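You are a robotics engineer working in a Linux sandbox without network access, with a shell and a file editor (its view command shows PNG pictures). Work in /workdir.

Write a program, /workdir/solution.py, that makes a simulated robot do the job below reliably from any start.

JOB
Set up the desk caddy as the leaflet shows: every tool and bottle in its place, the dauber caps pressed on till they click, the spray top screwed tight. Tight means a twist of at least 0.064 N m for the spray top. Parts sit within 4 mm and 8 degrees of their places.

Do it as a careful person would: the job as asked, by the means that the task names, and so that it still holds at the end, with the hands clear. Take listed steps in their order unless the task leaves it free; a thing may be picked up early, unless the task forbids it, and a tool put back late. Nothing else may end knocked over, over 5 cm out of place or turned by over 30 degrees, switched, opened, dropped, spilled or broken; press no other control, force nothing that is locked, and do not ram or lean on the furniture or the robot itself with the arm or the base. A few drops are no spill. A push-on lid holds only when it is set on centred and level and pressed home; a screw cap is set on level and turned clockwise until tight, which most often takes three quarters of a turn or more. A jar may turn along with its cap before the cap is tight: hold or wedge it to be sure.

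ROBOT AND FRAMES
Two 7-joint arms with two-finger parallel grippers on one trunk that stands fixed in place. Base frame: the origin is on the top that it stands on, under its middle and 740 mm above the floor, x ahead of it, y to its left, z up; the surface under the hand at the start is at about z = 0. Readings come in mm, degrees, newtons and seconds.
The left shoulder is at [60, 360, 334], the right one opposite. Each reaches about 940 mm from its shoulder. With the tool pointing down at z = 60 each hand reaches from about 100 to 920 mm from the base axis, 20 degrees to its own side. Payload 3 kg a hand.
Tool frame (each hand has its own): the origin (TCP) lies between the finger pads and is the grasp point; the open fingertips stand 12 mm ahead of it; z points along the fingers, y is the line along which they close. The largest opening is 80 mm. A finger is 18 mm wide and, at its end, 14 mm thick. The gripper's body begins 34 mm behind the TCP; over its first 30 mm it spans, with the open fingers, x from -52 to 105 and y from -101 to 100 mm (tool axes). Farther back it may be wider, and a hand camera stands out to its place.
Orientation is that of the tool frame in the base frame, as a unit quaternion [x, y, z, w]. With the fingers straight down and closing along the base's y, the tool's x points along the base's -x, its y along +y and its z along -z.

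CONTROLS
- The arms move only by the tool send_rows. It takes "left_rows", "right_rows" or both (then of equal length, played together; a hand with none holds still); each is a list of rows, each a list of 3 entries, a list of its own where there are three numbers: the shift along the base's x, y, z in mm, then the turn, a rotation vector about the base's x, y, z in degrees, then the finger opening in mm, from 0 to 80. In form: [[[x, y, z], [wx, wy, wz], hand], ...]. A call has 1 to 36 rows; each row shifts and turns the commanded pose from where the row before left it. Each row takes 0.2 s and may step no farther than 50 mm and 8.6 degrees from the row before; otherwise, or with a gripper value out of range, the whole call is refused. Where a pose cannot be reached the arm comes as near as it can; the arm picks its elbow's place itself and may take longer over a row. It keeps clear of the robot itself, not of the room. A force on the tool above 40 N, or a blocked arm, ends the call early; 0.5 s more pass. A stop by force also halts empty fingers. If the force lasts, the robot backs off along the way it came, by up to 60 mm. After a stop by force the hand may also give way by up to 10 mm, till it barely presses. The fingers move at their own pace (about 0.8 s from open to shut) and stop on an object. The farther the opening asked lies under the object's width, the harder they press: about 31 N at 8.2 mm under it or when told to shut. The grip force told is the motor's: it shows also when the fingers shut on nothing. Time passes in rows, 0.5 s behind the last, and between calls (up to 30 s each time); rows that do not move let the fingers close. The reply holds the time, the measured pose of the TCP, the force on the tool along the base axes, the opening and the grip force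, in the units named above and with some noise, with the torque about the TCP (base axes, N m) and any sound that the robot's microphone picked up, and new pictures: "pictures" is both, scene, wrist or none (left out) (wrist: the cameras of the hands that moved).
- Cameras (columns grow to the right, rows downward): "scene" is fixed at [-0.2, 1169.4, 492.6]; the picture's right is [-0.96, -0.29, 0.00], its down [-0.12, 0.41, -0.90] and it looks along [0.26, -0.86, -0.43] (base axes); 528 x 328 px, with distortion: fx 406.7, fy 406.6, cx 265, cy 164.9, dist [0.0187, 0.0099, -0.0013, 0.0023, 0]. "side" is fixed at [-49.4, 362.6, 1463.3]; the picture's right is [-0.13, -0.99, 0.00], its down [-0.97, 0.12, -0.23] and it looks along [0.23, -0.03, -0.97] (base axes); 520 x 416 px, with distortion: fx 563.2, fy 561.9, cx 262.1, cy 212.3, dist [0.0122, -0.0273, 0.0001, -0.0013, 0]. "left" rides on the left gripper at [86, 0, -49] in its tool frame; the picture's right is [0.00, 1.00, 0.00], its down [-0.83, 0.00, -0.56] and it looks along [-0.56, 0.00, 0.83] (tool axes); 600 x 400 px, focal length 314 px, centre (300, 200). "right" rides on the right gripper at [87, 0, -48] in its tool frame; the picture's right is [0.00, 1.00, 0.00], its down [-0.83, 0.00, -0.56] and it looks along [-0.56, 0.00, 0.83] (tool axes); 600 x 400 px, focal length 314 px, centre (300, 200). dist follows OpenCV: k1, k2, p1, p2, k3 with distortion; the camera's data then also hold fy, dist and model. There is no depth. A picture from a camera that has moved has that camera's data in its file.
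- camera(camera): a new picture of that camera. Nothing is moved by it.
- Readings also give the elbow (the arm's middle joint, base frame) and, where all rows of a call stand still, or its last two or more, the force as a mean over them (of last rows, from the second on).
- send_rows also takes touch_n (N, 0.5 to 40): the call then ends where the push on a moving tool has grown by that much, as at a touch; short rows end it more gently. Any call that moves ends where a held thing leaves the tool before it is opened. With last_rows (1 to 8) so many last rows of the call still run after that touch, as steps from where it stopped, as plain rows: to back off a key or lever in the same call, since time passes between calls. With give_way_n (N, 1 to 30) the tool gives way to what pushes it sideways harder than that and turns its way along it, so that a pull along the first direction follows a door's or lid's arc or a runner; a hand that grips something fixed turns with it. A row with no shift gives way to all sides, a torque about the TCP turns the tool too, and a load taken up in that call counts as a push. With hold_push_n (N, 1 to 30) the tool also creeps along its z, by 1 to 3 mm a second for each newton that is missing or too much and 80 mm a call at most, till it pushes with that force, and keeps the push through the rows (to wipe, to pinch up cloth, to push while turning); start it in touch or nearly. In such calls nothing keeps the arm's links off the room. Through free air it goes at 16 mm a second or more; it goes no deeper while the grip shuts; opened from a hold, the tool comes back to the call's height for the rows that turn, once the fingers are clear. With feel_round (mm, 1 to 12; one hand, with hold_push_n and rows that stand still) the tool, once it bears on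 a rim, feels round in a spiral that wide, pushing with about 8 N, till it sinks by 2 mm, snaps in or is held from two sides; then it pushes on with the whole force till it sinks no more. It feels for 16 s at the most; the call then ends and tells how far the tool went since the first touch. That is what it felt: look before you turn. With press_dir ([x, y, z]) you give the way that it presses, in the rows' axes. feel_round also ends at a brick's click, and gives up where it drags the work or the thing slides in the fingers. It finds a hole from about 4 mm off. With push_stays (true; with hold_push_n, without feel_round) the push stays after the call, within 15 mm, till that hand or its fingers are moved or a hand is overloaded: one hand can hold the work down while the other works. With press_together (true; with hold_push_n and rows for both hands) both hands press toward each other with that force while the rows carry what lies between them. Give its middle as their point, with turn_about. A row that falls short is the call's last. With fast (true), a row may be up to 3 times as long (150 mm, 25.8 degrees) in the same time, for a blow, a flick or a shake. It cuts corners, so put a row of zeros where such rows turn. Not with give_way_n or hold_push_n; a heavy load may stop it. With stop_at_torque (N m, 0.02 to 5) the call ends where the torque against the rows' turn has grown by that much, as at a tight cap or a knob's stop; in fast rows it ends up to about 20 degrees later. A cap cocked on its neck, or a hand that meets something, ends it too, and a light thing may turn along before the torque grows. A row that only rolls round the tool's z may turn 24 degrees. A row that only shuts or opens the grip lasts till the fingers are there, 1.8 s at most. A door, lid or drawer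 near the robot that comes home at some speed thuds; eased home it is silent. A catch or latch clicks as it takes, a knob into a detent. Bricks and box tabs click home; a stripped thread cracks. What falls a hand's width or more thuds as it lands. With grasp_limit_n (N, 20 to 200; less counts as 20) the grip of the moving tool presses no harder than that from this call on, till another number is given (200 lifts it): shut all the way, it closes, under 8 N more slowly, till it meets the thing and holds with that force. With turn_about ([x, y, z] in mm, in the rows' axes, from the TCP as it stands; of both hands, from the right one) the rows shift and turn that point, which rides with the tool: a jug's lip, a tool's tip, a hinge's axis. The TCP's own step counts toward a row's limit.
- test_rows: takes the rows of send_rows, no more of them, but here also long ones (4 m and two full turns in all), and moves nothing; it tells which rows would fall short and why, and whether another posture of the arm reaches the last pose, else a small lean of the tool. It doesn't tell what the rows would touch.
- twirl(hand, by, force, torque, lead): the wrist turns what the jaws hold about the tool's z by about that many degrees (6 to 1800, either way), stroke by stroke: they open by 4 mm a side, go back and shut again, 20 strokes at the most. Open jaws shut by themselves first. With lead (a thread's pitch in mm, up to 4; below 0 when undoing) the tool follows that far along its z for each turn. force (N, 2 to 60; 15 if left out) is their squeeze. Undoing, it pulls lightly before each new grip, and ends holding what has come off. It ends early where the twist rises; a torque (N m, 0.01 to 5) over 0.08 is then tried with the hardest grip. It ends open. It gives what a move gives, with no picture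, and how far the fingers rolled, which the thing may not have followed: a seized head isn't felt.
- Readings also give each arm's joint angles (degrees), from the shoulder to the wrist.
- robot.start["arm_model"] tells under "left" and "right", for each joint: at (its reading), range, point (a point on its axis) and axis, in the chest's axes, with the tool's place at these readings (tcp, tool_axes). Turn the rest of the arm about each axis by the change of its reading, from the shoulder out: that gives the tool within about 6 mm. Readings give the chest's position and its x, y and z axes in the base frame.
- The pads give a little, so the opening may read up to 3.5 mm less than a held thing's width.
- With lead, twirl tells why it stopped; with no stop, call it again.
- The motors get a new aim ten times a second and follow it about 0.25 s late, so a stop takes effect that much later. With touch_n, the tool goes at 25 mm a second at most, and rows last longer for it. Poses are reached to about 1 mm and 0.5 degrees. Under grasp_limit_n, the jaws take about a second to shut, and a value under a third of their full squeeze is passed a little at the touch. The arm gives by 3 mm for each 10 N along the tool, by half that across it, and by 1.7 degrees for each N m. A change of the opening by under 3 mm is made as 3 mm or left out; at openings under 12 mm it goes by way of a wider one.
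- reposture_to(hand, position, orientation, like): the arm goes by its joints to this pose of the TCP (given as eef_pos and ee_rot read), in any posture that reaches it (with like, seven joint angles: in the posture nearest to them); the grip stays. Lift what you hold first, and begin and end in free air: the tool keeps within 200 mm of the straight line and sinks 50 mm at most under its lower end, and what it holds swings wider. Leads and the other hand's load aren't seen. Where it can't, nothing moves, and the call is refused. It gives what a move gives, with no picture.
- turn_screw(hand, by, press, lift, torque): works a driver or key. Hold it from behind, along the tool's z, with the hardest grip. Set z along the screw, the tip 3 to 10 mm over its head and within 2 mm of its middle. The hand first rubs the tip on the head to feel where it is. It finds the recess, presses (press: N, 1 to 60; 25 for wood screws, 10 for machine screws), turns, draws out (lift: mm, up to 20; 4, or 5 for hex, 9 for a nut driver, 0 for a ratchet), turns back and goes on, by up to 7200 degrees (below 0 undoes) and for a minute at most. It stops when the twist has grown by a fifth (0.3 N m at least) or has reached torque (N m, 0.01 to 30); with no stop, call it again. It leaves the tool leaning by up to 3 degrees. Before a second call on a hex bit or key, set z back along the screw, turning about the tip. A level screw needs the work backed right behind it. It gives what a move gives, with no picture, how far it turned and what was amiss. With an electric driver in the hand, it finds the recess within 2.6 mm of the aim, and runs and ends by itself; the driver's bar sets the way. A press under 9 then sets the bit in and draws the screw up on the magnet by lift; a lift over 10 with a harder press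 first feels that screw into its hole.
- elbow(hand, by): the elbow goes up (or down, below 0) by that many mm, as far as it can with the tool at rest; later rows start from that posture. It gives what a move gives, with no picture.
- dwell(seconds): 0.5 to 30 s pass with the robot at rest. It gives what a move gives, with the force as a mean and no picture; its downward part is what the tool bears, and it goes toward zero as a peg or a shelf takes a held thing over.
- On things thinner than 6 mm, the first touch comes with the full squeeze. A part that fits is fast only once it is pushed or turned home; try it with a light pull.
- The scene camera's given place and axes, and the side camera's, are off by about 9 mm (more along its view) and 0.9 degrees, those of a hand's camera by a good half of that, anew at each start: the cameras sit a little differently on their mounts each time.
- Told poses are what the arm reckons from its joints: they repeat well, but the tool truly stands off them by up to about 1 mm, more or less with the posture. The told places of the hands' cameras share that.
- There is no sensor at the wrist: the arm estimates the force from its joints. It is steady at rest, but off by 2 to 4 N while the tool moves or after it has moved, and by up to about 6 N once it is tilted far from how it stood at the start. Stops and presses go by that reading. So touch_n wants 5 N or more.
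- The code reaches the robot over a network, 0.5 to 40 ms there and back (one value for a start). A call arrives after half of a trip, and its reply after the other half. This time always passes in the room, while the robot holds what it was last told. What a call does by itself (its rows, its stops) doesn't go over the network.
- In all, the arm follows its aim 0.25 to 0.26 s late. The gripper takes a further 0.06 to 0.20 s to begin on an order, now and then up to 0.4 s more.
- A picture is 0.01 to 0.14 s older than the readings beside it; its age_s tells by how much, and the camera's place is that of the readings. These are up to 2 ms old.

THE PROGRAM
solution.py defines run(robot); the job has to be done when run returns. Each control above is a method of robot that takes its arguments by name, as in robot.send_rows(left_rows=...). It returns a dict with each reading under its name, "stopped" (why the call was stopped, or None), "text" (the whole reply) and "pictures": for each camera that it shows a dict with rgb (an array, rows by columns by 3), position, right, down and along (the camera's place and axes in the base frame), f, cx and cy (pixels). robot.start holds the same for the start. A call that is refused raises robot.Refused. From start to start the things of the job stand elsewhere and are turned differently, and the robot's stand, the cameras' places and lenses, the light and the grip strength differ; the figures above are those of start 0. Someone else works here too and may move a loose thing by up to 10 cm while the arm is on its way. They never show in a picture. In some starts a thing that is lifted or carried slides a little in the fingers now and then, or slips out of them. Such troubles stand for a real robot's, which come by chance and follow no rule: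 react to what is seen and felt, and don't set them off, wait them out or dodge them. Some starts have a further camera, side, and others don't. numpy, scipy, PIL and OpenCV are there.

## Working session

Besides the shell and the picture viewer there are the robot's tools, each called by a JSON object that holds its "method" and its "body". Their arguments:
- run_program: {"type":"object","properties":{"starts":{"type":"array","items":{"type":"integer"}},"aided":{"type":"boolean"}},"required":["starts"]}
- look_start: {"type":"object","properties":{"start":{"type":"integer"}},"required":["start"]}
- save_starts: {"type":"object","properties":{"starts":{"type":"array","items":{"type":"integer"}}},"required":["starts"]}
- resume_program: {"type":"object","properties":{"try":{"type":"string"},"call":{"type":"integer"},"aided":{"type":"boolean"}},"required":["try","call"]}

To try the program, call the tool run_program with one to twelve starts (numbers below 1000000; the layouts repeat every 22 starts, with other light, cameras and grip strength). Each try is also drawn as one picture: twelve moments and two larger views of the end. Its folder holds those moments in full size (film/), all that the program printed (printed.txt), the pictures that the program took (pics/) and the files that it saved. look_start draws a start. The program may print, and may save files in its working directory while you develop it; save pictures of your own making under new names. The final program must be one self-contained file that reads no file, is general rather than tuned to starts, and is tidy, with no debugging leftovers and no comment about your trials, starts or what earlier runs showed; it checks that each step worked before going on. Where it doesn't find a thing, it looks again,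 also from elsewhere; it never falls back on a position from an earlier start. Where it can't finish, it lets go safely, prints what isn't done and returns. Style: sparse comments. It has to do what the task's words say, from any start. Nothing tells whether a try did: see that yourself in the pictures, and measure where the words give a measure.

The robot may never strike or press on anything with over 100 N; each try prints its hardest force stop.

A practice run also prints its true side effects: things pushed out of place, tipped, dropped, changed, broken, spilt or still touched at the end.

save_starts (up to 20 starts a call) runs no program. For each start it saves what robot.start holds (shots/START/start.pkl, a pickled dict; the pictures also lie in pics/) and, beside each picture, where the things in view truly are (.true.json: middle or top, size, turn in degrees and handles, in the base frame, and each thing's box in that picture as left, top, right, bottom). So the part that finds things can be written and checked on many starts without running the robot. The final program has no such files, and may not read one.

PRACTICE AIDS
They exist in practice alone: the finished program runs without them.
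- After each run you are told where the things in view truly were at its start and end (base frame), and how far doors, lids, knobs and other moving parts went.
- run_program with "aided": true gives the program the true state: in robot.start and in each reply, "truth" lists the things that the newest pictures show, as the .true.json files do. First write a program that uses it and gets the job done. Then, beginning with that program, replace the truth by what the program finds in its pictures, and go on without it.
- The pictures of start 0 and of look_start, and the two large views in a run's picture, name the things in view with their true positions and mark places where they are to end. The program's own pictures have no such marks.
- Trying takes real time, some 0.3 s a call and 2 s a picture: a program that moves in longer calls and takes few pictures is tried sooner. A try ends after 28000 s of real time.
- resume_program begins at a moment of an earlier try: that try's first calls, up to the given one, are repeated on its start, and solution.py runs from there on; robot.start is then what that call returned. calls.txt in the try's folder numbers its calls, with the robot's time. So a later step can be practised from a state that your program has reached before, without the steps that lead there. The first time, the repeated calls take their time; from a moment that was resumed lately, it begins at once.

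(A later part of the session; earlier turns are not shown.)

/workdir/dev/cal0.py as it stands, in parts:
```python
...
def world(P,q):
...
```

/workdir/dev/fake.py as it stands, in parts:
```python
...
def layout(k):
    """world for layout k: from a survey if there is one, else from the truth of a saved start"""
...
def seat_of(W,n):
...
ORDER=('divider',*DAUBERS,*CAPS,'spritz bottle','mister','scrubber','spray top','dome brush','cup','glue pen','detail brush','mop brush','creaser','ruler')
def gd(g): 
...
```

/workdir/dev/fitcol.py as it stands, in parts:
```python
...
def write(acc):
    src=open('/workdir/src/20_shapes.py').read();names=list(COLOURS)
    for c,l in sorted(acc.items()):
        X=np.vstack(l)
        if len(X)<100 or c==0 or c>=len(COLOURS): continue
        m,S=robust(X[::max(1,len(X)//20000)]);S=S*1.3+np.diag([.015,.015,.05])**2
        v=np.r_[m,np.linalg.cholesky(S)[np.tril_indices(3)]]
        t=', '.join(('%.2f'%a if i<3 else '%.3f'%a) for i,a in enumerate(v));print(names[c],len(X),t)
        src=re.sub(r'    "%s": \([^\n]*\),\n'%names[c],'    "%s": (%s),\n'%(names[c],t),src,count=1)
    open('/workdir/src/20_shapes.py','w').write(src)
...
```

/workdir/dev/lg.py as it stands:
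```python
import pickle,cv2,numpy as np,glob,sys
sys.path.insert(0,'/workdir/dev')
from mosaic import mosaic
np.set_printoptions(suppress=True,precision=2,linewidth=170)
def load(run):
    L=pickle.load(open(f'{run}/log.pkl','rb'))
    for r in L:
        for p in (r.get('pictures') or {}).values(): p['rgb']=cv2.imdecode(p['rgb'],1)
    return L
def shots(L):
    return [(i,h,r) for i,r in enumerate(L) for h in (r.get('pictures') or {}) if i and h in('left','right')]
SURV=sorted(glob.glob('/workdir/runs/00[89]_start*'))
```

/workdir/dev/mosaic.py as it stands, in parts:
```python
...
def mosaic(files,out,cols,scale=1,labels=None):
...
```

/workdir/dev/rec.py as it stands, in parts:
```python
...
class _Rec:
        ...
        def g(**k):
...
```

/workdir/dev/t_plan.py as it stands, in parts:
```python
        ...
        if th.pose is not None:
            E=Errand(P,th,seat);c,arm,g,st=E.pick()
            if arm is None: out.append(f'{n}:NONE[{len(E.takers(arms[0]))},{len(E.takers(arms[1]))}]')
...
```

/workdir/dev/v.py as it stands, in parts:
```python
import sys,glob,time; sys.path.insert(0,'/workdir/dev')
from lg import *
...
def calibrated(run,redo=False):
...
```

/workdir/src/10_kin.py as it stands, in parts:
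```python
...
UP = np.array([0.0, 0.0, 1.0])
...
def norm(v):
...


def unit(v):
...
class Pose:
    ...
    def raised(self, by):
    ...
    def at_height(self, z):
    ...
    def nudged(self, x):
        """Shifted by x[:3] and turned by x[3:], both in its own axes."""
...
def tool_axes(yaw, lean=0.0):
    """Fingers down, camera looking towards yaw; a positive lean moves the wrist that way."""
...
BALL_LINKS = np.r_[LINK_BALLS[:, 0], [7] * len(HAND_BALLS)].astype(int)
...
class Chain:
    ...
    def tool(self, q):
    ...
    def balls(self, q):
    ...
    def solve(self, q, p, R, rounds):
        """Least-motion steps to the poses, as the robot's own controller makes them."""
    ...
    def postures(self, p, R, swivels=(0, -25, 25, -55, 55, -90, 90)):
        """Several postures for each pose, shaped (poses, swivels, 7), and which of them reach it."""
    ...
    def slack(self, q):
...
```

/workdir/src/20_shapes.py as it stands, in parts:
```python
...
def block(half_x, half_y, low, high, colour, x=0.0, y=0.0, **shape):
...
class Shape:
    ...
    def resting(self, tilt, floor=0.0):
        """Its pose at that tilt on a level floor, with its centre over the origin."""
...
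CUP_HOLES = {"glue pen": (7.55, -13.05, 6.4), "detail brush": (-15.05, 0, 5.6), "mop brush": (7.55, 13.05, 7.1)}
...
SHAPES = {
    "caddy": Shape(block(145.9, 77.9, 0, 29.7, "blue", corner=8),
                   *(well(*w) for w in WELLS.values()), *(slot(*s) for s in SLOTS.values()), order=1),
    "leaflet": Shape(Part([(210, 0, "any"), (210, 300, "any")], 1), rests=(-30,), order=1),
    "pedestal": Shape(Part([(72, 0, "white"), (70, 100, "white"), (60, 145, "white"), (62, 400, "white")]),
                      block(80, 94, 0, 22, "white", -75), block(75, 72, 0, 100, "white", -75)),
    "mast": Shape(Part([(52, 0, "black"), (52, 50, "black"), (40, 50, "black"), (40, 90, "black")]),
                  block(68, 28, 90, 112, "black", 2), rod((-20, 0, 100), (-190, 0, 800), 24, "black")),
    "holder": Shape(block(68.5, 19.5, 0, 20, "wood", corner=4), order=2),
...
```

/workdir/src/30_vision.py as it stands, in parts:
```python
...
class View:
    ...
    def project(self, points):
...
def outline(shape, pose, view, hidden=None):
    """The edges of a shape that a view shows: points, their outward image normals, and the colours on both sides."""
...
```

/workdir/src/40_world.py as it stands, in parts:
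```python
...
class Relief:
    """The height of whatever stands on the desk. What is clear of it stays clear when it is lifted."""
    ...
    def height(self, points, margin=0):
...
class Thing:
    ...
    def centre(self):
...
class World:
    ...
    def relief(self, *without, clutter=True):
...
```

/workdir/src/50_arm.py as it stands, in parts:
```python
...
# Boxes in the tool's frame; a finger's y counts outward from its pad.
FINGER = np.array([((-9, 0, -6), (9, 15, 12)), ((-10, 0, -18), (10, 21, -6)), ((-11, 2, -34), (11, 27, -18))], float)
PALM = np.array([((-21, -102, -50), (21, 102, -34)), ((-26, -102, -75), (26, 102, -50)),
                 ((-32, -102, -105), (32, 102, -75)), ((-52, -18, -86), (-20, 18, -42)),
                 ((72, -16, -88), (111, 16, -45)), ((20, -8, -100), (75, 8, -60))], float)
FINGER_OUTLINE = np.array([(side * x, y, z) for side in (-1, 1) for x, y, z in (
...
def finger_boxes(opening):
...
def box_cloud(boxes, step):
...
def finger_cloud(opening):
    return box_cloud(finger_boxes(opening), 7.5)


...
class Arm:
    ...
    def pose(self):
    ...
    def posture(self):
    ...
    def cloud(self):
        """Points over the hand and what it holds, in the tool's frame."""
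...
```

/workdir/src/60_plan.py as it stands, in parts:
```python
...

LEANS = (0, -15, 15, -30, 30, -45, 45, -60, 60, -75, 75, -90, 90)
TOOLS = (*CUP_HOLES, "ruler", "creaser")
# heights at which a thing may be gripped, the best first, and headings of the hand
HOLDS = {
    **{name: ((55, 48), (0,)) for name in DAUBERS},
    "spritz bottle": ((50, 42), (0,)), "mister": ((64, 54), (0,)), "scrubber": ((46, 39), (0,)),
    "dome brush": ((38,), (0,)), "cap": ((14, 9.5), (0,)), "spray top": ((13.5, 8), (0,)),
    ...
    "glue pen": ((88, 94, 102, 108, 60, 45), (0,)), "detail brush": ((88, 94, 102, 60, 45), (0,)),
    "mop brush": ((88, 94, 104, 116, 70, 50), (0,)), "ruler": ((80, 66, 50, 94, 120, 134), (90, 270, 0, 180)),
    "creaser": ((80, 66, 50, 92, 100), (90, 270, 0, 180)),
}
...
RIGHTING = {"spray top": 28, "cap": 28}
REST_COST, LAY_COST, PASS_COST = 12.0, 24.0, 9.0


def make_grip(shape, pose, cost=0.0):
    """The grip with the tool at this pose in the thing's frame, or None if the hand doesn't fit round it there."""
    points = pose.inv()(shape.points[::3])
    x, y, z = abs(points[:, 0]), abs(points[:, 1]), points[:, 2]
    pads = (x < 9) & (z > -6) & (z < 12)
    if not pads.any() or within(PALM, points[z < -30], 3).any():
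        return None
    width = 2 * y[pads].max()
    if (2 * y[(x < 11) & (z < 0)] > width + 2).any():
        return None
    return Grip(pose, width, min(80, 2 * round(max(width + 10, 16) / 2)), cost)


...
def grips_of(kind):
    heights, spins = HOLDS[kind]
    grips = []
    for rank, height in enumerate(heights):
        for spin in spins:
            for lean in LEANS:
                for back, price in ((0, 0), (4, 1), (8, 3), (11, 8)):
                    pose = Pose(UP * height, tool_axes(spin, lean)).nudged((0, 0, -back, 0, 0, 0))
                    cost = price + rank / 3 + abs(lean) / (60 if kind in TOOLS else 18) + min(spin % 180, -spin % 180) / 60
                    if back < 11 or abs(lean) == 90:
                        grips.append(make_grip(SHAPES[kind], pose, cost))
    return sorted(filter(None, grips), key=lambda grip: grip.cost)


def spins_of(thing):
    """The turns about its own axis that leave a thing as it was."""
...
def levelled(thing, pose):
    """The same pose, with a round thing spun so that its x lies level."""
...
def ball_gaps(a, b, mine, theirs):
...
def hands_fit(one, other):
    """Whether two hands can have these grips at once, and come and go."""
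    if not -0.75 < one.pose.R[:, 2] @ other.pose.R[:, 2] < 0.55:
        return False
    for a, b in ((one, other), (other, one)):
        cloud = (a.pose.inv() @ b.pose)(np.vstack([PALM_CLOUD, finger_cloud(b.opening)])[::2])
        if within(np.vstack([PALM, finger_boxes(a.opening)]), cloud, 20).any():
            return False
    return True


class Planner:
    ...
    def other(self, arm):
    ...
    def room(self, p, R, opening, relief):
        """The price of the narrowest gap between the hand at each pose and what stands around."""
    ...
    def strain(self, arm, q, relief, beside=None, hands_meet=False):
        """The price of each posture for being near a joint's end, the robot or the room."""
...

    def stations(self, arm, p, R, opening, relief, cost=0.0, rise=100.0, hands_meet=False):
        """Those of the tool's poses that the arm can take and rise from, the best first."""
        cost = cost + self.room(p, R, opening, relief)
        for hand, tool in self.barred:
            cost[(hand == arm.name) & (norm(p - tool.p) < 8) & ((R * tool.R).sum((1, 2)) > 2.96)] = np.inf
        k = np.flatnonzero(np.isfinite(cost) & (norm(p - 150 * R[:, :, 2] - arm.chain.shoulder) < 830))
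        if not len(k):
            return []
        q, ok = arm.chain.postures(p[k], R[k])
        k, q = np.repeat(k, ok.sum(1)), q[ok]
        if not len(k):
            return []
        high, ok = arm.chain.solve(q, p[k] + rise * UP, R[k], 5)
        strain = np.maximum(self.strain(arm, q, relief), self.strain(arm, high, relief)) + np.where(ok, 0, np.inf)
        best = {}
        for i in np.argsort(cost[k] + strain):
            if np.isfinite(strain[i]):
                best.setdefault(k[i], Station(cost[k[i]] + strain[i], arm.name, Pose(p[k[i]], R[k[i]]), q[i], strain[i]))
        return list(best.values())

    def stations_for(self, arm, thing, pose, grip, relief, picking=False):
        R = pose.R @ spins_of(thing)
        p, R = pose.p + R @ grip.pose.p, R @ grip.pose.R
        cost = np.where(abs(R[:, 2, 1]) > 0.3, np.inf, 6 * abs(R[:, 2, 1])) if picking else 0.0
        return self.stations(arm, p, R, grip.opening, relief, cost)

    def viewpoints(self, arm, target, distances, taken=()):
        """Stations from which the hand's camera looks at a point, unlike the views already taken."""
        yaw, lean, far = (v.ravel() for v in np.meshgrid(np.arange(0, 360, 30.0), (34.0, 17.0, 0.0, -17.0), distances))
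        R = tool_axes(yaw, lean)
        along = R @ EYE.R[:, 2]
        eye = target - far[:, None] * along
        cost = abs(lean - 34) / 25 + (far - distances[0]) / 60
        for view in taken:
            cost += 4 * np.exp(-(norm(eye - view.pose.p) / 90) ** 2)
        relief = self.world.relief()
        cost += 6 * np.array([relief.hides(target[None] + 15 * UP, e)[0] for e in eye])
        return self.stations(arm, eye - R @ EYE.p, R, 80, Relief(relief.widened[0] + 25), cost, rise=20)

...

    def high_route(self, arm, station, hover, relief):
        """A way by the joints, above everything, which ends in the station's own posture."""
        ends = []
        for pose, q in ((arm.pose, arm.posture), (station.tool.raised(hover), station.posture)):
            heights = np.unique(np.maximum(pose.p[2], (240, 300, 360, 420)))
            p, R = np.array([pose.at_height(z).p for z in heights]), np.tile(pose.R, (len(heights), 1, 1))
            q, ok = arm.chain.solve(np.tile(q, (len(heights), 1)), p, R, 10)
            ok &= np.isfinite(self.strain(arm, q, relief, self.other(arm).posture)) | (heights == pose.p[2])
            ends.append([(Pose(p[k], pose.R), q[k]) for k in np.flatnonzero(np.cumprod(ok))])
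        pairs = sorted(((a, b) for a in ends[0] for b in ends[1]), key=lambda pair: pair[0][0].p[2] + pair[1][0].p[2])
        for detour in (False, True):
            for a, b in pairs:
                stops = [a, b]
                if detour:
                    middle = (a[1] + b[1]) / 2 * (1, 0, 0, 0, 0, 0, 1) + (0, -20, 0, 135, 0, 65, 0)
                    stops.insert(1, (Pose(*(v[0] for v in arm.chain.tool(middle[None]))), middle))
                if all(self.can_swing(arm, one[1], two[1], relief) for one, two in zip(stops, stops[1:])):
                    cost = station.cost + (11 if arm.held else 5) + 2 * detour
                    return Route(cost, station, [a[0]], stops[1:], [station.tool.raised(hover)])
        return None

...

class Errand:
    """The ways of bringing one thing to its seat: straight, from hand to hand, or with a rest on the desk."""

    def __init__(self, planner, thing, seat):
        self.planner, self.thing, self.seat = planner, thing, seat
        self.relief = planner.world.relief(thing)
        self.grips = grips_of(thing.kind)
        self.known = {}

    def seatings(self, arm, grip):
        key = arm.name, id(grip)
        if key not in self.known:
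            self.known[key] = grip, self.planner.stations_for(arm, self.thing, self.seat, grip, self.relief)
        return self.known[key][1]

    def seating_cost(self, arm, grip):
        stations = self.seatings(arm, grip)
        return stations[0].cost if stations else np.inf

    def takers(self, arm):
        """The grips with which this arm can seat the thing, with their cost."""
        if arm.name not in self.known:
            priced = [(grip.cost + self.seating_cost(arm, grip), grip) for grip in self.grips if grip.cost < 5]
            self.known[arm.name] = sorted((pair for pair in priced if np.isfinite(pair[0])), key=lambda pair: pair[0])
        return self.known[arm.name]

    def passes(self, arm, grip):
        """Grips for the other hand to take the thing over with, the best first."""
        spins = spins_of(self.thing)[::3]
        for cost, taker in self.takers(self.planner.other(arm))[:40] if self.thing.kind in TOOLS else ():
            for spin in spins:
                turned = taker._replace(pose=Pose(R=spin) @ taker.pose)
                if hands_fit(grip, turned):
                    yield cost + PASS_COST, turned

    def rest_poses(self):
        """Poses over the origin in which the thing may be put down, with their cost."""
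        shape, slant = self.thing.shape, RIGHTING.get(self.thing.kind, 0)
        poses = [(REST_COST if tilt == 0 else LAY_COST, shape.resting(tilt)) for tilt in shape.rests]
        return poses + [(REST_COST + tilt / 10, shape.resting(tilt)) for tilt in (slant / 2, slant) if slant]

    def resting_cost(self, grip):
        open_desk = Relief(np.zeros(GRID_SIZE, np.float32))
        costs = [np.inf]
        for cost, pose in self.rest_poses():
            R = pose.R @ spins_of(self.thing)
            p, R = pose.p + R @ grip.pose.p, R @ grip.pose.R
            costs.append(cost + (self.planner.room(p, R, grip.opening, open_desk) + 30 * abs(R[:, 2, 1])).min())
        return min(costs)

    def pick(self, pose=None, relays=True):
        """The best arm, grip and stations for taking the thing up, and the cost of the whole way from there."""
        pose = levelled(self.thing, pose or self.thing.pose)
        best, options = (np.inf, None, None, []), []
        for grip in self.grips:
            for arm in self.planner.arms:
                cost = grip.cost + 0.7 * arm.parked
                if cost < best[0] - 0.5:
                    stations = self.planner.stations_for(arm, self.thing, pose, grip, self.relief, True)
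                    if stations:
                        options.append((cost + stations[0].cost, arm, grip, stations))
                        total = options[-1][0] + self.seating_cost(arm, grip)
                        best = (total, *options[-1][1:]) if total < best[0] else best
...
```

```bash
cd /workdir && cat > dev/t_why.py <<'E'
import sys; sys.path.insert(0,'/workdir/dev')
from fake import *
for a in sys.argv[1:]:
    k,name=a.split(':');W,arms,P=layout(int(k))
    for n in ORDER:
        if n.startswith(name): break
        W[n].pose=seat_of(W,n)
    th=W[n];E=Errand(P,th,seat_of(W,n));pose=levelled(th,th.pose);print('==',k,n,th.centre.round(),'seat',E.seat.p.round())
    def nm(g):
        a=g.pose.R[:,2];back=-g.pose.p[:2]@a[:2]/max(a[:2]@a[:2],1e-9) if abs(a[2])<.99 else 0
        return gd(g).replace(' ','')+('k%.0f'%back if back>1 else '')
    for arm in arms:
        pk=sorted([(s[0].cost+g.cost,nm(g)) for g in E.grips for s in [P.stations_for(arm,th,pose,g,E.relief,True)] if s])
        se=[(c,nm(g)) for c,g in E.takers(arm)]
        print(arm.name,'pick',len(pk),' '.join('%s:%.0f'%(b,a) for a,b in pk[:9]));print(arm.name,'seat',len(se),' '.join('%s:%.0f'%(b,a) for a,b in se[:9]))
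E
python dev/t_why.py 12:ruler 12:mop 12:spray 0:second 0:spritz 0:creaser 0:ruler
```

```text
== 12 ruler [320. 373.  16.] seat [238. 139.   6.]
left pick 12 s80b-60y90:6 s66b-60y90:7 s82b-60y90k4:7 s68b-60y90k4:8 s70b-60y90k8:9 s84b-60y90k8:9 s50b-60y90:9 s54b-60y90k8:10 s52b-60y90k4:10
left seat 36 s134b45y0:3 s134b30y0:4 s134b-30y-180:4 s137b45y0k4:4 s136b60y0k4:5 s137b30y0k4:5 s137b-30y-180k4:5 s134b60y0:6 s120b15y90:6
right pick 0 
right seat 56 s120b0y90:3 s120b15y90:3 s120b15y-90:3 s120b-15y90:3 s134b0y90:3 s134b-30y-180:3 s120b30y-90:3 s134b15y90:3 s134b15y-90:3
== 12 mop brush [279. 354.  21.] seat [347. 172.  18.]
left pick 1 s54b-60y0k8:13
left seat 38 s95b-75y0k4:6 s95b75y0k4:6 s105b75y0k4:6 s105b-75y0k4:6 s106b75y0k8:6 s106b-75y0k8:6 s117b75y0k4:6 s117b-75y0k4:6 s96b-75y0k8:6
right pick 1 s54b-60y0k8:14
right seat 38 s95b-75y0k4:6 s95b75y0k4:6 s106b75y0k8:6 s106b-75y0k8:6 s105b75y0k4:6 s105b-75y0k4:6 s117b75y0k4:6 s117b-75y0k4:6 s96b-75y0k8:6
== 12 spray top [ 339. -176.   11.] seat [259.  71.  73.]
left pick 14 s9b-75y0k4:6 s14b-90y0k4:6 s8b-90y0k4:6 s16b-75y0k8:7 s10b-75y0k8:8 s14b-90y0k8:8 s8b-90y0k8:8 s8b90y0k4:9 s8b90y0k8:11
left seat 30 s14b15y0:4 s14b-15y0:4 s14b30y0:5 s14b0y0:5 s17b15y0k4:5 s17b-15y0k4:5 s12b15y0k4:5 s12b-15y0k4:5 s17b30y0k4:6
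right pick 14 s9b-75y0k4:6 s14b-90y0k4:7 s16b-75y0k8:7 s8b-90y0k4:7 s10b-75y0k8:8 s14b-90y0k8:9 s8b-90y0k8:9 s8b90y0k4:11 s8b90y0k8:13
right seat 30 s14b0y0:3 s14b15y0:4 s14b-15y0:4 s18b0y0:4 s12b0y0:4 s14b30y0:5 s14b-30y0:5 s17b15y0k4:5 s17b-15y0k4:5
== 0 second cap [94. -9.  9.] seat [361. 279.  70.]
left pick 0 
left seat 36 s14b15y0:5 s14b-15y0:5 s17b30y0k4:6 s14b0y0:6 s17b-30y0k4:6 s18b15y0k4:6 s18b-15y0k4:6 s17b45y0k4:7 s13b15y0k4:7
right pick 0 
right seat 36 s14b0y0:3 s14b-15y0:4 s14b15y0:4 s18b0y0:4 s22b0y0:4 s14b0y0:4 s18b-15y0k4:5 s18b15y0k4:5 s22b-15y0k8:5
== 0 spritz bottle [ 530. -114.   39.] seat [280. 330.   6.]
left pick 39 s50b0y0:0 s50b15y0:1 s50b-15y0:1 s54b0y0:1 s50b30y0:2 s50b-30y0:2 s54b15y0k4:2 s54b-15y0k4:2 s50b45y0:3
left seat 0 
right pick 39 s50b-15y0:1 s50b15y0:1 s50b-30y0:2 s50b30y0:2 s50b0y0:2 s54b-15y0k4:2 s54b15y0k4:2 s54b0y0:2 s50b45y0:3
right seat 2 s58b15y0k8:15 s58b-15y0k8:15
== 0 creaser [344. 640.  17.] seat [297. 398.   6.]
left pick 55 s50b-90y90:4 s50b90y-90:4 s66b-90y90:4 s66b90y-90:4 s66b-75y90:4 s80b-60y90:4 s66b-60y90:4 s50b-90y90k4:5 s50b90y-90k4:5
left seat 0 
right pick 0 
right seat 2 s107b30y0k8:8 s107b-30y-180k8:11
== 0 ruler [256. 636.  16.] seat [261. 399.   6.]
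left pick 47 s66b-60y90:5 s80b-60y90:5 s50b-90y90:6 s50b90y-90:6 s82b-60y90k4:6 s80b-75y90:6 s66b-90y90:6 s66b90y-90:6 s66b-90y90k4:6
left seat 4 s134b30y90:9 s137b30y90k4:9 s120b30y90:11 s123b30y90k4:12
right pick 0 
right seat 0 
```

```bash
cd /workdir && cat > dev/t_one.py <<'E'
"""layout name pick|seat hand s,lean,spin,back ..."""
import sys; sys.path.insert(0,'/workdir/dev')
from fake import *
def why(k,name,where,hand,specs):
    W,arms,P=layout(k)
    for n in ORDER:
        if n.startswith(name): break
        W[n].pose=seat_of(W,n)
    th=W[n];rel=W.relief(th);pose=levelled(th,th.pose) if where=='pick' else seat_of(W,n);arm=arms[hand=='r'];o=P.other(arm)
    for s,lean,spin,back in specs:
        g=make_grip(th.shape,Pose(UP*s,tool_axes(spin,lean)).nudged((0,0,-back,0,0,0)))
        if g is None: print(k,n,(s,lean,spin,back),'invalid');continue
        R=pose.R@spins_of(th);p,R=pose.p+R@g.pose.p,R@g.pose.R;room=P.room(p,R,g.opening,rel)
        if where=='pick': room[abs(R[:,2,1])>.3]=np.inf
        i=np.flatnonzero(np.isfinite(room));txt=''
        if len(i):
            q,ok=arm.chain.postures(p[i],R[i]);qq=q[ok];txt='ik %d'%ok.any(1).sum()
            if len(qq):
                b=arm.chain.balls(qq);t=o.chain.balls(o.berth_posture[None])
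                own=ball_gaps(b,b,BALL_LINKS>=5,BALL_LINKS<=2);oth=ball_gaps(b,t,BALL_LINKS>=3,BALL_LINKS>=0);sl=arm.chain.slack(qq)
                j=np.argsort(-np.minimum(np.minimum(own,oth),5*sl))[:2];txt+=' '+str([('own %.0f oth %.0f sl %.0f st %.0f'%(own[a],oth[a],sl[a],P.strain(arm,qq[a:a+1],rel)[0]),qq[a].round().astype(int).tolist()) for a in j])
        print(k,n,where,hand,(s,lean,spin,back),'room',sorted(room[i].astype(int).tolist())[:6],txt)
if __name__=='__main__':
    why(12,'mop','pick','l',[(88,-75,0,0),(88,-75,0,4),(70,-90,0,4)])
    why(12,'mop','pick','r',[(88,-75,0,4),(70,-90,0,4)])
    why(0,'second','pick','r',[(14,0,0,0),(14,30,0,4),(14,45,0,4),(14,-30,0,4)])
    why(0,'ruler','seat','r',[(134,45,0,0),(134,-45,180,0),(134,30,0,0)])
    why(0,'spritz','seat','l',[(50,30,0,4),(50,45,0,4),(50,60,0,0)])
E
python dev/t_one.py
```

```text
12 mop brush pick l (88, -75, 0, 0) room [8] ik 1 [('own 45 oth 545 sl 4 st 3', [-51, 15, 43, 170, -89, 25, 5]), ('own 45 oth 518 sl 4 st 3', [-19, 11, 13, 170, -85, 17, 4])]
12 mop brush pick l (88, -75, 0, 4) room [3, 8, 8] ik 3 [('own 69 oth 552 sl 6 st 3', [-48, 14, 43, 168, -51, 29, -31]), ('own 29 oth 462 sl 5 st 4', [22, 10, -19, 169, -117, 18, 47])]
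12 mop brush pick l (70, -90, 0, 4) room [1, 3, 3] ik 1 [('own 14 oth 435 sl 1 st inf', [38, 11, -28, 173, 44, 16, -110]), ('own 57 oth 562 sl 0 st inf', [126, -12, -143, 174, -35, 14, -57])]
12 mop brush pick r (88, -75, 0, 4) room [3, 8, 8] ik 3 [('own 242 oth 47 sl 12 st inf', [45, 61, 32, 85, -35, 31, -197]), ('own 242 oth 47 sl 7 st inf', [49, 59, 27, 86, -26, 29, -202])]
12 mop brush pick r (70, -90, 0, 4) room [1, 3, 3] ik 3 [('own 257 oth 27 sl 3 st 6', [51, 79, 43, 48, -32, 72, -206]), ('own 255 oth 16 sl 14 st inf', [52, 69, 35, 65, -40, 57, -195])]
0 second cap pick r (14, 0, 0, 0) room [] 
0 second cap pick r (14, 30, 0, 4) room [] 
0 second cap pick r (14, 45, 0, 4) room [] 
0 second cap pick r (14, -30, 0, 4) room [] 
0 ruler seat r (134, 45, 0, 0) room [1] ik 1 [('own 229 oth 20 sl 5 st 5', [55, 49, 23, 97, -1, -7, -204]), ('own 230 oth 20 sl 18 st 3', [54, 50, 22, 97, -15, -6, -191])]
0 ruler seat r (134, -45, 180, 0) room [8] ik 1 [('own 230 oth 20 sl 27 st 3', [54, 50, 22, 97, -15, -6, -11]), ('own 229 oth 20 sl 26 st 3', [55, 49, 23, 97, -1, -7, -24])]
0 ruler seat r (134, 30, 0, 0) room [1] ik 1 [('own 238 oth 15 sl 26 st inf', [54, 49, 24, 90, -22, 16, -183]), ('own 238 oth 15 sl 30 st 3', [51, 50, 27, 90, -29, 17, -179])]
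0 spritz bottle seat l (50, 30, 0, 4) room [] 
0 spritz bottle seat l (50, 45, 0, 4) room [] 
0 spritz bottle seat l (50, 60, 0, 0) room [] 
```

```bash
cd /workdir && cat > /tmp/d2.py <<'E'
import sys; sys.path.insert(0,'/workdir/dev')
from v import *
ims=[];s=SHAPES['mast']
for k in (1,7,5):
    L,V,cams,p=calibrated(SURV[k])
    for v in V:
        uv,d=v.project(np.array([50.,0,80]))
        if d>0 and 40<uv[0]<560 and 25<uv[1]<330:
            im=cv2.resize((255*(v.rgb[...,::-1]/255.)**.55).astype(np.uint8),None,fx=2.5,fy=2.5,interpolation=cv2.INTER_CUBIC)
            P=outline(s,Pose(),v)[0]
            for a in ((v.project(P)[0]+.5)*2.5).astype(int): cv2.circle(im,tuple(map(int,a)),1,(0,255,255),-1)
            ims.append((v.pose.p.round(),cv2.getRectSubPix(im,(380,340),(float(uv[0]*2.5),float(max(170,uv[1]*2.5))))))
ims=ims[:12];mosaic([i for _,i in ims],'view/a.png',4,1,[str(a) for a,_ in ims])
E
python /tmp/d2.py
```

```text
(no output)
```

View /workdir/view/a.png

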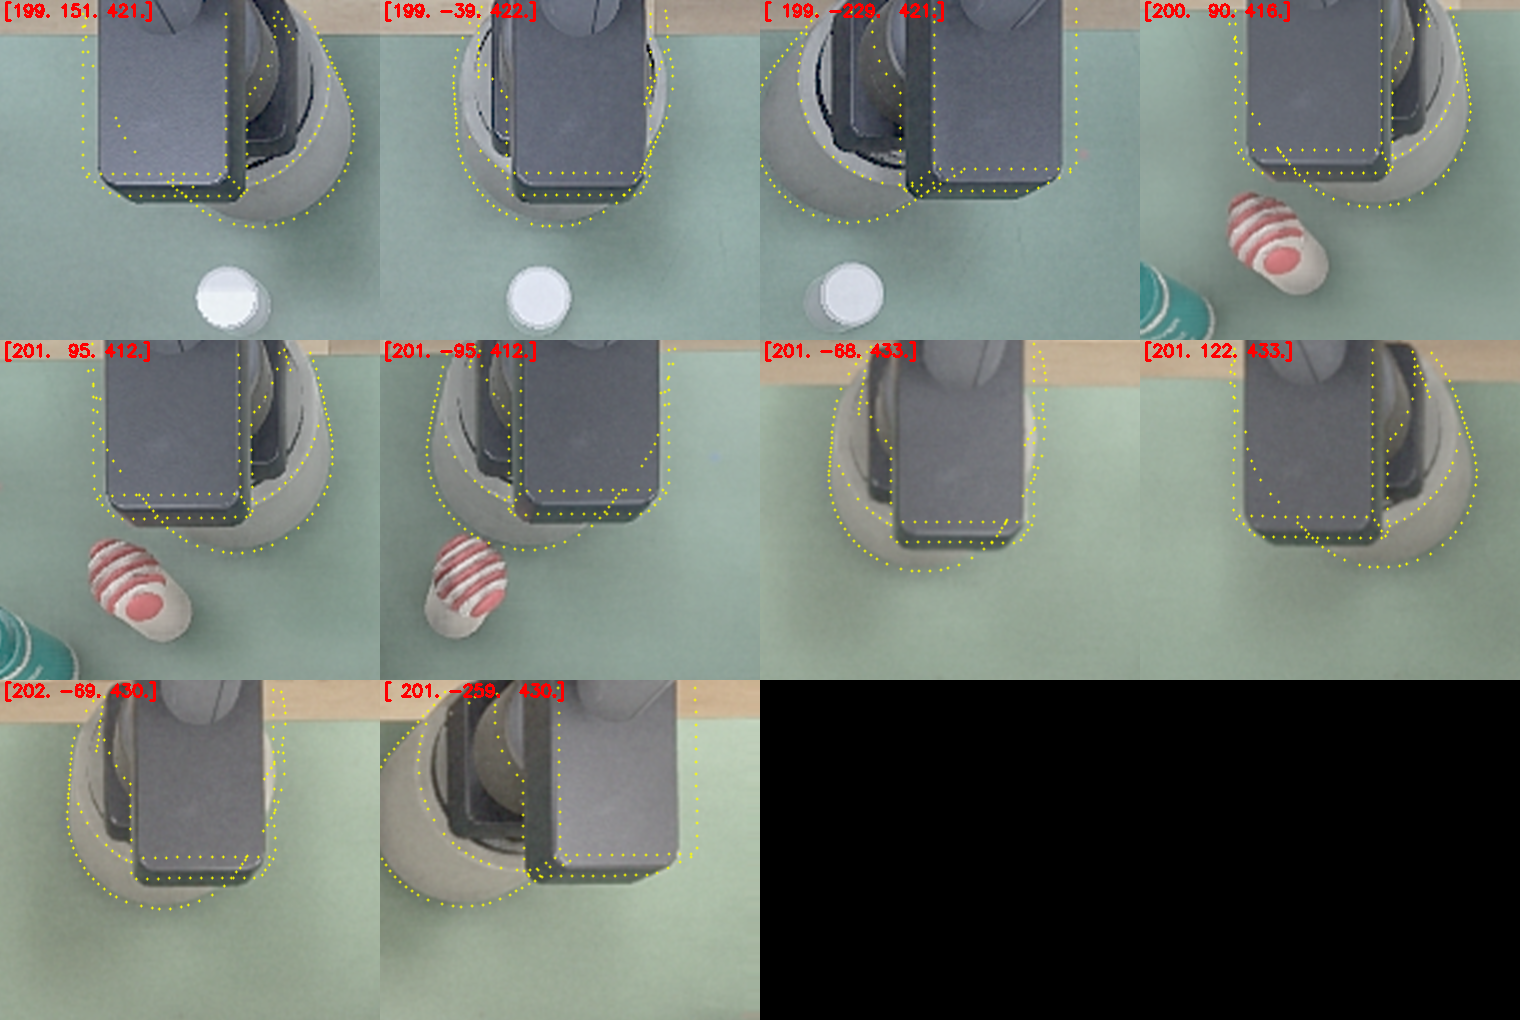

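```bash
cd /workdir && python - <<'E'
p='src/20_shapes.py';s=open(p).read()
s=s.replace('block(68, 28, 90, 112, "black", 2)','block(68, 27, 88, 107, "black", 3)').replace('[(52, 0, "black"), (52, 50, "black")','[(50, 0, "black"), (50, 50, "black")')
open(p,'w').write(s)
p='src/50_arm.py';s=open(p).read()
s=s.replace('''FINGER = np.array([((-9, 0, -6), (9, 15, 12)), ((-10, 0, -18), (10, 21, -6)), ((-11, 2, -34), (11, 27, -18))], float)''',
'''FINGER = np.array([((-9, 0, -4), (9, 14.5, 12)), ((-10, 0, -12), (10, 18, -4)), ((-10, 0, -20), (10, 22, -12)),
                   ((-11, 2, -34), (11, 27, -20))], float)''')
s=s.replace("box_cloud(finger_boxes(opening), 7.5)","box_cloud(finger_boxes(opening), 9)")
open(p,'w').write(s)
p='src/60_plan.py';s=open(p).read()
s=s.replace('''LEANS = (0, -15, 15, -30, 30, -45, 45, -60, 60, -75, 75, -90, 90)
''','')
s=s.replace('''((55, 48), (0,)) for name in DAUBERS},
    "spritz bottle": ((50, 42), (0,)), "mister": ((64, 54), (0,)), "scrubber": ((46, 39), (0,)),''','''((55, 63, 48), (0,)) for name in DAUBERS},
    "spritz bottle": ((51, 57, 80, 75, 42), (0,)), "mister": ((66, 76, 54), (0,)), "scrubber": ((46, 39), (0,)),''')
s=s.replace('''"ruler": ((80, 66, 50, 94, 120, 134), (90, 270, 0, 180)),
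    "creaser": ((80, 66, 50, 92, 100), (90, 270, 0, 180)),''','''"ruler": ((80, 60, 120, 134, 42), (90, 270, 0, 180)),
    "creaser": ((80, 60, 100, 106, 42), (90, 270, 0, 180)),''')
s=s.replace('''    if (2 * y[(x < 11) & (z < 0)] > width + 2).any():
        return None''','''    touched = shape.points[::3][pads & (2 * y > width - 1.2)]
    if np.ptp(touched[:, 2]) < 4 or (2 * y[(x < 11) & (z < 0)] > width + 2).any():
        return None''')
s=s.replace('''            for lean in LEANS:
                for back, price in ((0, 0), (4, 1), (8, 3), (11, 8)):
                    pose = Pose(UP * height, tool_axes(spin, lean)).nudged((0, 0, -back, 0, 0, 0))
                    cost = price + rank / 3 + abs(lean) / (60 if kind in TOOLS else 18) + min(spin % 180, -spin % 180) / 60
                    if back < 11 or abs(lean) == 90:
                        grips.append(make_grip(SHAPES[kind], pose, cost))
''','''            for lean in np.arange(-90, 91, 7.5):
                for back, price in ((0, 0), (4, 1), (8, 3), (11, 8)):
                    pose = Pose(UP * height, tool_axes(spin, lean)).nudged((0, 0, -back, 0, 0, 0))
                    price += rank / 3 + abs(lean) / (60 if kind in TOOLS else 18) + 1.5 * bool(lean % 15) + (spin % 90 > 0)
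                    if back < 11 or abs(lean) == 90:
                        grips.append(make_grip(SHAPES[kind], pose, price))
''')
s=s.replace('''    def stations(self, arm, p, R, opening, relief, cost=0.0, rise=100.0, hands_meet=False):''','''    def stations(self, arm, p, R, opening, relief, rise, cost=0.0):''')
s=s.replace('''    def stations_for(self, arm, thing, pose, grip, relief, picking=False):''','''    def stations_for(self, arm, thing, pose, grip, relief, rise, picking=False):''')
s=s.replace("return self.stations(arm, p, R, grip.opening, relief, cost)","return self.stations(arm, p, R, grip.opening, relief, rise, cost)")
s=s.replace("Relief(relief.widened[0] + 25), cost, rise=20)","Relief(relief.widened[0] + 25), 10, cost)")
a=s.index("    def high_route");b=s.index("        pairs = sorted(((a, b)")
s=s[:a]+'''    def perches(self, arm, pose, posture, relief):
        """Poses high above this one, or above and farther out, that the arm gets to in a straight line."""
        outward = unit((pose.p - arm.chain.shoulder) * (1, 1, 0))
        heights = np.unique(np.maximum(pose.p[2], (240, 300, 360, 420)))
        p = np.array([pose.at_height(z).p + out * outward for z in heights for out in (0, 70, 150, -90)])
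        R, q, ok = np.tile(pose.R, (len(p), 1, 1)), np.tile(posture, (len(p), 1)), True
        for share in (0.25, 0.5, 0.75, 1):
            at = pose.p + share * (p - pose.p)
            q, reached = arm.chain.solve(q, at, R, 4)
            points = (arm.cloud()[::2] @ pose.R.T)[None] + at[:, None]
            clear = (points[..., 2] > relief.height(points, 8) + 8).all(1) | (norm((p - pose.p)[:, :2]) < 1)
            ok &= reached & clear & np.isfinite(self.strain(arm, q, relief, self.other(arm).posture))
        ok |= norm(p - pose.p) < 1
        first = {p[k, 2]: k for k in np.flatnonzero(ok)[::-1]}
        return [(Pose(p[k], pose.R), q[k]) for k in first.values()]

    def high_route(self, arm, station, hover, relief):
        """A way by the joints, above everything, which ends in the station's own posture."""
        ends = [self.perches(arm, arm.pose, arm.posture, relief),
                self.perches(arm, station.tool.raised(hover), station.posture, relief)]
'''+s[b:]
a=s.index("class Errand");s=s[:a]+'''class Errand:
    """The ways of bringing one thing to its seat: straight, from hand to hand, or with a rest on the desk."""

    def __init__(self, planner, thing, seat, depth):
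        self.planner, self.thing, self.seat, self.depth = planner, thing, seat, depth
        self.relief = planner.world.relief(thing)
        self.grips = grips_of(thing.kind)
        self.known = {}

    def recall(self, key, work):
        if key not in self.known:
            self.known[key] = work()
        return self.known[key]

    def seatings(self, arm, grip):
        return self.recall((arm.name, grip), lambda: self.planner.stations_for(
            arm, self.thing, self.seat, grip, self.relief, self.depth + 12))

    def seating_cost(self, arm, grip):
        stations = self.seatings(arm, grip)
        return stations[0].cost if stations else np.inf

    def takers(self, arm, relayed=False):
        """The grips that this arm can take the thing over with, to seat it or to hand it back, with their cost."""
        def priced():
            if relayed:
                grips = [grip for grip in self.grips if grip.cost < 3 and abs(grip.pose.R[2, 2]) < 0.1]
                costs = [self.passing_cost(arm, grip, False) for grip in grips]
            else:
                grips = [grip for grip in self.grips if grip.cost < 4.5]
                costs = [self.seating_cost(arm, grip) for grip in grips]
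            pairs = [(grip.cost + cost, grip) for grip, cost in zip(grips, costs) if np.isfinite(cost)]
            return sorted(pairs, key=lambda pair: pair[0])[:60]

        return self.recall((arm.name, relayed), priced)

    def passes(self, arm, grip, relays=True):
        """Grips for the other hand to take the thing over with, the best first."""
        for relayed in (False, True)[:1 + relays] if self.thing.kind in TOOLS else ():
            for cost, taker in self.takers(self.planner.other(arm), relayed):
                for spin in spins_of(self.thing)[::3]:
                    turned = taker._replace(pose=Pose(R=spin) @ taker.pose)
                    if hands_fit(grip, turned):
                        yield cost + PASS_COST, turned

    def passing_cost(self, arm, grip, relays=True):
        return next(self.passes(arm, grip, relays), (np.inf,))[0]

    def rest_poses(self):
        """Poses over the origin in which the thing may be put down, with their cost."""
        shape, slant = self.thing.shape, RIGHTING.get(self.thing.kind, 0)
        poses = [(REST_COST if tilt == 0 else LAY_COST, shape.resting(tilt)) for tilt in shape.rests]
        return poses + [(REST_COST + tilt / 10, shape.resting(tilt)) for tilt in (slant / 2, slant) if slant]

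    def resting_cost(self, grip):
        costs = []
        for cost, pose in self.rest_poses():
            R = pose.R @ spins_of(self.thing)
            p, R = pose.p + R @ grip.pose.p, R @ grip.pose.R
            costs.append(cost + (self.planner.room(p, R, grip.opening, BARE) + 30 * abs(R[:, 2, 1])).min())
        return min(costs)

    def pick(self, pose=None, relays=True, limit=np.inf):
        """The cost of the best whole way, with the arm, the grip and the stations for taking the thing up."""
        pose = levelled(self.thing, pose or self.thing.pose)
        best, options = (limit, None, None, []), []
        for grip in self.grips:
            for arm in self.planner.arms:
                cost = grip.cost + 0.7 * arm.parked
                if cost < best[0] - 1:
                    stations = self.planner.stations_for(arm, self.thing, pose, grip, self.relief, 40, True)
                    if stations:
                        options.append((cost + stations[0].cost, arm, grip, stations))
                        total = options[-1][0] + self.seating_cost(arm, grip)
                        best = (total, *options[-1][1:]) if total < best[0] else best
        for cost, arm, grip, stations in sorted(options, key=lambda option: option[0])[:40] if relays else ():
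            if cost + PASS_COST + 3 < best[0]:
                total = cost + min(self.resting_cost(grip), self.passing_cost(arm, grip))
                best = (total, arm, grip, stations) if total < best[0] else best
        return best
'''
s=s.replace("REST_COST, LAY_COST, PASS_COST = 12.0, 24.0, 9.0\n","REST_COST, LAY_COST, PASS_COST = 12.0, 34.0, 9.0\nBARE = Relief(np.zeros(GRID_SIZE, np.float32))\n")
s=s.replace("cloud, 20).any()","cloud, 14).any()")
open(p,'w').write(s)
for p in ('dev/t_plan.py','dev/t_why.py'):
    s=open(p).read()
    s=s.replace("Errand(P,th,seat)","Errand(P,th,seat,depth_of(n))").replace("Errand(P,th,seat_of(W,n))","Errand(P,th,seat_of(W,n),depth_of(n))").replace("E.relief,True)","E.relief,40,True)")
    open(p,'w').write(s)
open('dev/fake.py','a').write("def depth_of(n): return 14 if n in CAPS or n=='spray top' else 66 if n in CUP_HOLES else 24\n")
E
export OMP_NUM_THREADS=1 OPENBLAS_NUM_THREADS=1; (python dev/t_plan.py 0,1,2,3,4,5,6,7,8,9,10 > /tmp/p1.txt 2>&1 &) ; timeout 570 python dev/t_plan.py 11,12,13,14,15,16,17,18,19,20,21 > /tmp/p2.txt 2>&1; cat /tmp/p1.txt /tmp/p2.txt
```

```text
0 [320. 345.] 28s second :l direct 17 | third cap:NONE[60,60] | spray t:r rest 40 | dome br:l direct 7 | glue pe:l direct 6 | detail :l direct 7 | mop bru:l direct 15 | creaser:l pass 20 | ruler:NONE[8,0]
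1 [305. 310.] 25s third cap:NONE[60,60] | spray t:l rest 40 | dome br:l direct 11 | glue pe:l direct 7 | detail :l direct 7 | mop bru:l direct 19 | creaser:l pass 19 | ruler:l pass 27
2 [308. 129.] 23s spray t:r rest 42 | glue pe:r direct 7 | detail :l direct 8 | mop brush:NONE[46,46] | creaser:l pass 14 | ruler:NONE[60,60]
3 [323. 143.] 17s cup:l direct 16 | detail :l direct 11 | mop bru:r direct 13 | creaser:l pass 13 | ruler:r direct 13
4 [316. 223.] 31s second cap:NONE[56,56] | third c:r direct 12 | spray top:NONE[28,42] | glue pe:l pass 22 | detail :l direct 16 | mop bru:l pass 31 | creaser:l pass 21 | ruler:NONE[22,60]
5 [318. 140.] 19s glue pe:r direct 7 | detail :l direct 7 | mop bru:r direct 20 | creaser:l pass 15 | ruler:l pass 16
6 [308. 228.] 25s first c:r direct 11 | spray top:NONE[16,42] | detail :l direct 14 | mop bru:l direct 14 | creaser:l pass 15 | ruler:l pass 16
7 [329.  39.] 24s glue pe:r direct 7 | detail :l direct 7 | mop bru:r direct 14 | creaser:r pass 15 | ruler:r pass 14
8 [308. -71.] 25s third c:r direct 10 | scrubbe:l direct 8 | spray top:NONE[44,45] | glue pe:r direct 7 | detail :r direct 7 | mop bru:r direct 11 | creaser:r pass 13 | ruler:r direct 10
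9 [308. 230.] 19s first c:l direct 6 | cup:l rest 19 | glue pe:l direct 6 | detail :l direct 7 | mop bru:l direct 13 | creaser:l pass 16 | ruler:l pass 18
10 [252. 279.] 34s first c:r direct 7 | second cap:NONE[42,56] | third c:r direct 7 | spray t:l rest 40 | dome br:r rest 17 | cup:r direct 7 | glue pe:l direct 8 | detail :l direct 9 | mop brush:NONE[42,43] | creaser:NONE[0,0] | ruler:NONE[0,0]
11 [308.  30.] 21s divider:NONE[31,31] | detail :l direct 7 | mop bru:r direct 13 | creaser:l pass 18 | ruler:r direct 13
12 [299.  88.] 25s spray t:r rest 40 | detail :l direct 12 | mop bru:r direct 19 | creaser:l pass 16 | ruler:l pass 16
13 [319.   8.] 29s spray t:l rest 40 | cup:l rest 16 | glue pe:l direct 7 | detail :r direct 7 | mop bru:r direct 10 | creaser:r pass 15 | ruler:r pass 14
14 [313. 327.] 24s glue pe:l direct 6 | detail :l direct 7 | mop bru:l direct 15 | creaser:l pass 19 | ruler:l pass 20
15 [335. 204.] 16s first c:r direct 9 | glue pe:l direct 7 | detail :l direct 7 | mop bru:l direct 12 | creaser:l pass 14 | ruler:l pass 16
16 [209. 118.] 33s pink da:l direct 6 | first c:l direct 7 | second :l direct 7 | third c:r direct 7 | spray t:l rest 50 | glue pe:r direct 6 | detail :r direct 13 | mop bru:r direct 19 | creaser:l pass 14 | ruler:l pass 16
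17 [308. 330.] 24s first c:r direct 9 | spritz :l rest 18 | dome br:l direct 6 | glue pe:l direct 13 | detail :l direct 10 | mop bru:l direct 14 | creaser:l pass 21 | ruler:l pass 21
18 [304. 313.] 24s dome br:l direct 6 | glue pe:l direct 8 | detail :l direct 8 | mop bru:l pass 30 | creaser:l pass 21 | ruler:l pass 28
19 [316. 442.] 38s first c:r direct 7 | second :r direct 8 | third c:r direct 6 | spritz :l direct 9 | scrubber:NONE[6,29] | spray top:NONE[17,5] | detail :l direct 8 | mop bru:l direct 11 | creaser:NONE[0,0] | ruler:l pass 33
20 [333. 130.] 21s dome br:l direct 6 | glue pe:r direct 7 | detail :l direct 7 | mop bru:l pass 27 | creaser:l pass 14 | ruler:r direct 12
21 [ 301. -160.] 25s black d:r direct 7 | first c:l direct 8 | second :r direct 8 | third c:r direct 15 | scrubbe:r rest 18 | spray t:r rest 42 | detail :l direct 10 | mop bru:r direct 10 | creaser:r pass 13 | ruler:l direct 10
```

```bash
cd /workdir && python - <<'E'
p='src/50_arm.py';s=open(p).read()
s=s.replace('''                 ((72, -16, -88), (111, 16, -45)), ((20, -8, -100), (75, 8, -60))], float)''','''                 ((82, -16, -54), (99, 16, -46)), ((72, -16, -64), (106, 16, -54)), ((72, -16, -88), (111, 16, -64)),
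                 ((20, -8, -100), (75, 8, -60))], float)''')
open(p,'w').write(s)
E
export OMP_NUM_THREADS=1 OPENBLAS_NUM_THREADS=1; sed -i 's/pk\[:9\]/pk[:6]/; s/se\[:9\]/se[:6]/' dev/t_why.py; (python dev/t_why.py 0:third 4:second 10:second 4:spray 8:spray 11:div 19:scrub > /tmp/p1.txt &); python dev/t_why.py 2:mop 10:mop 2:ruler 4:ruler 0:ruler 19:spray; cat /tmp/p1.txt
```

```text
== 2 mop brush [248. 478.  20.] seat [357. 213.  17.]
left pick 0 
left seat 46 s105b-75y0k4:6 s105b75y0k4:6 s117b-75y0k4:6 s117b75y0k4:6 s95b-75y0k4:6 s95b75y0k4:6
right pick 0 
right seat 46 s105b-75y0k4:6 s105b75y0k4:6 s117b75y0k4:6 s117b-75y0k4:6 s95b-75y0k4:7 s95b75y0k4:7
== 10 mop brush [178. 530.  20.] seat [302. 362.  18.]
left pick 0 
left seat 42 s90b60y0k4:5 s91b45y0k4:5 s90b-60y0k4:5 s96b60y0k4:5 s97b45y0k4:5 s96b-60y0k4:5
right pick 0 
right seat 43 s91b45y0k4:5 s90b-60y0k4:5 s90b60y0k4:5 s97b45y0k4:5 s96b-60y0k4:5 s96b60y0k4:5
== 2 ruler [292. 466.  15.] seat [248. 181.   5.]
left pick 5 s62b-60y90k4:7 s64b-60y90k8:9 s80b-60y90:12 s47b-52y90k8:13 s60b-60y90:13
left seat 60 s134b45y0:3 s134b-45y-180:4 s136b60y0k4:4 s137b45y0k4:4 s120b15y90:4 s134b30y0:4
right pick 1 s85b-52y90k8:11
right seat 60 s120b0y90:1 s120b15y90:1 s134b0y90:1 s120b-15y90:1 s120b15y-90:1 s134b15y90:1
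== 4 ruler [221. 528.  16.] seat [256. 275.   6.]
left pick 0 
left seat 23 s136b60y0k4:5 s134b45y0:5 s137b45y0k4:6 s134b30y90:6 s134b52y0:6 s134b60y0:6
right pick 0 
right seat 60 s134b-30y-180:3 s134b-45y-180:3 s134b30y0:3 s120b0y90:3 s134b15y90:4 s120b15y90:4
== 0 ruler [256. 636.  16.] seat [261. 399.   6.]
left pick 85 s60b-60y90:3 s60b-75y90:3 s80b-75y90:3 s80b-60y90:3 s62b-60y90k4:4 s61b-75y90k4:4
left seat 8 s134b30y90:6 s137b30y90k4:7 s120b30y90:9 s123b30y90k4:10 s127b30y90k8:12 s134b38y90:15
right pick 0 
right seat 0 
== 19 spray top [183. 476.  11.] seat [278. 423.  73.]
left pick 0 
left seat 18 s14b-45y0:7 s14b45y0:7 s14b-30y0:8 s14b30y0:8 s16b-45y0k4:8 s17b-30y0k4:8
right pick 0 
right seat 5 s11b-30y0k4:14 s11b30y0k4:14 s14b38y0:14 s16b45y0k4:15 s17b30y0k4:16
== 0 third cap [159. 445.  10.] seat [360. 229.  70.]
left pick 0 
left seat 60 s14b30y0:5 s14b15y0:5 s14b-15y0:5 s14b0y0:6 s17b30y0k4:6 s18b15y0k4:6
right pick 0 
right seat 60 s14b0y0:3 s14b15y0:4 s14b-15y0:4 s18b0y0:4 s22b0y0:4 s14b0y0:4
== 4 second cap [ 341. -154.   10.] seat [358. 157.  70.]
left pick 0 
left seat 56 s14b-15y0:4 s14b15y0:4 s14b0y0:5 s14b30y0:5 s18b-15y0k4:5 s18b15y0k4:5
right pick 0 
right seat 56 s14b0y0:3 s14b15y0:4 s14b-15y0:4 s18b0y0:4 s22b0y0:4 s14b0y0:4
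== 10 second cap [ -17. -106.   10.] seat [294. 212.  70.]
left pick 0 
left seat 42 s14b30y0:6 s14b-30y0:6 s14b15y0:6 s14b-15y0:6 s17b30y0k4:6 s17b-30y0k4:6
right pick 0 
right seat 56 s14b0y0:3 s14b-15y0:4 s14b15y0:4 s22b0y0:4 s18b0y0:4 s14b0y0:4
== 4 spray top [190. 201.  11.] seat [276. 207.  73.]
left pick 0 
left seat 28 s14b30y0:6 s14b-30y0:6 s14b15y0:7 s14b-15y0:7 s17b30y0k4:7 s14b38y0:7
right pick 0 
right seat 42 s14b0y0:3 s14b15y0:4 s14b-15y0:4 s18b0y0:4 s12b0y0:4 s14b30y0:5
== 8 spray top [461. -39.  11.] seat [268. -86.  74.]
left pick 0 
left seat 45 s14b0y0:3 s14b15y0:4 s14b-15y0:4 s18b0y0:4 s12b0y0:4 s14b30y0:5
right pick 0 
right seat 46 s14b15y0:4 s14b-15y0:4 s14b-30y0:5 s14b30y0:5 s14b0y0:5 s17b15y0k4:5
== 11 divider [506. -49.  44.] seat [308.  50.   6.]
left pick 0 
left seat 31 s68b0y0:0 s56b0y0:1 s68b15y0:1 s68b-15y0:1 s72b0y0:1 s60b0y0:2
right pick 0 
right seat 31 s68b0y0:0 s56b0y0:0 s68b15y0:1 s68b-15y0:1 s72b0y0:1 s60b0y0:1
== 19 scrubber [640. 270.  31.] seat [286. 323.   6.]
left pick 0 
left seat 6 s46b60y0:5 s48b60y0k4:6 s46b45y0:6 s46b75y0:7 s49b45y0k4:7 s46b52y0:8
right pick 0 
right seat 29 s49b-30y0k4:3 s49b30y0k4:3 s39b15y0:4 s50b-15y0k4:4 s50b15y0k4:4 s46b-38y0:5
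```

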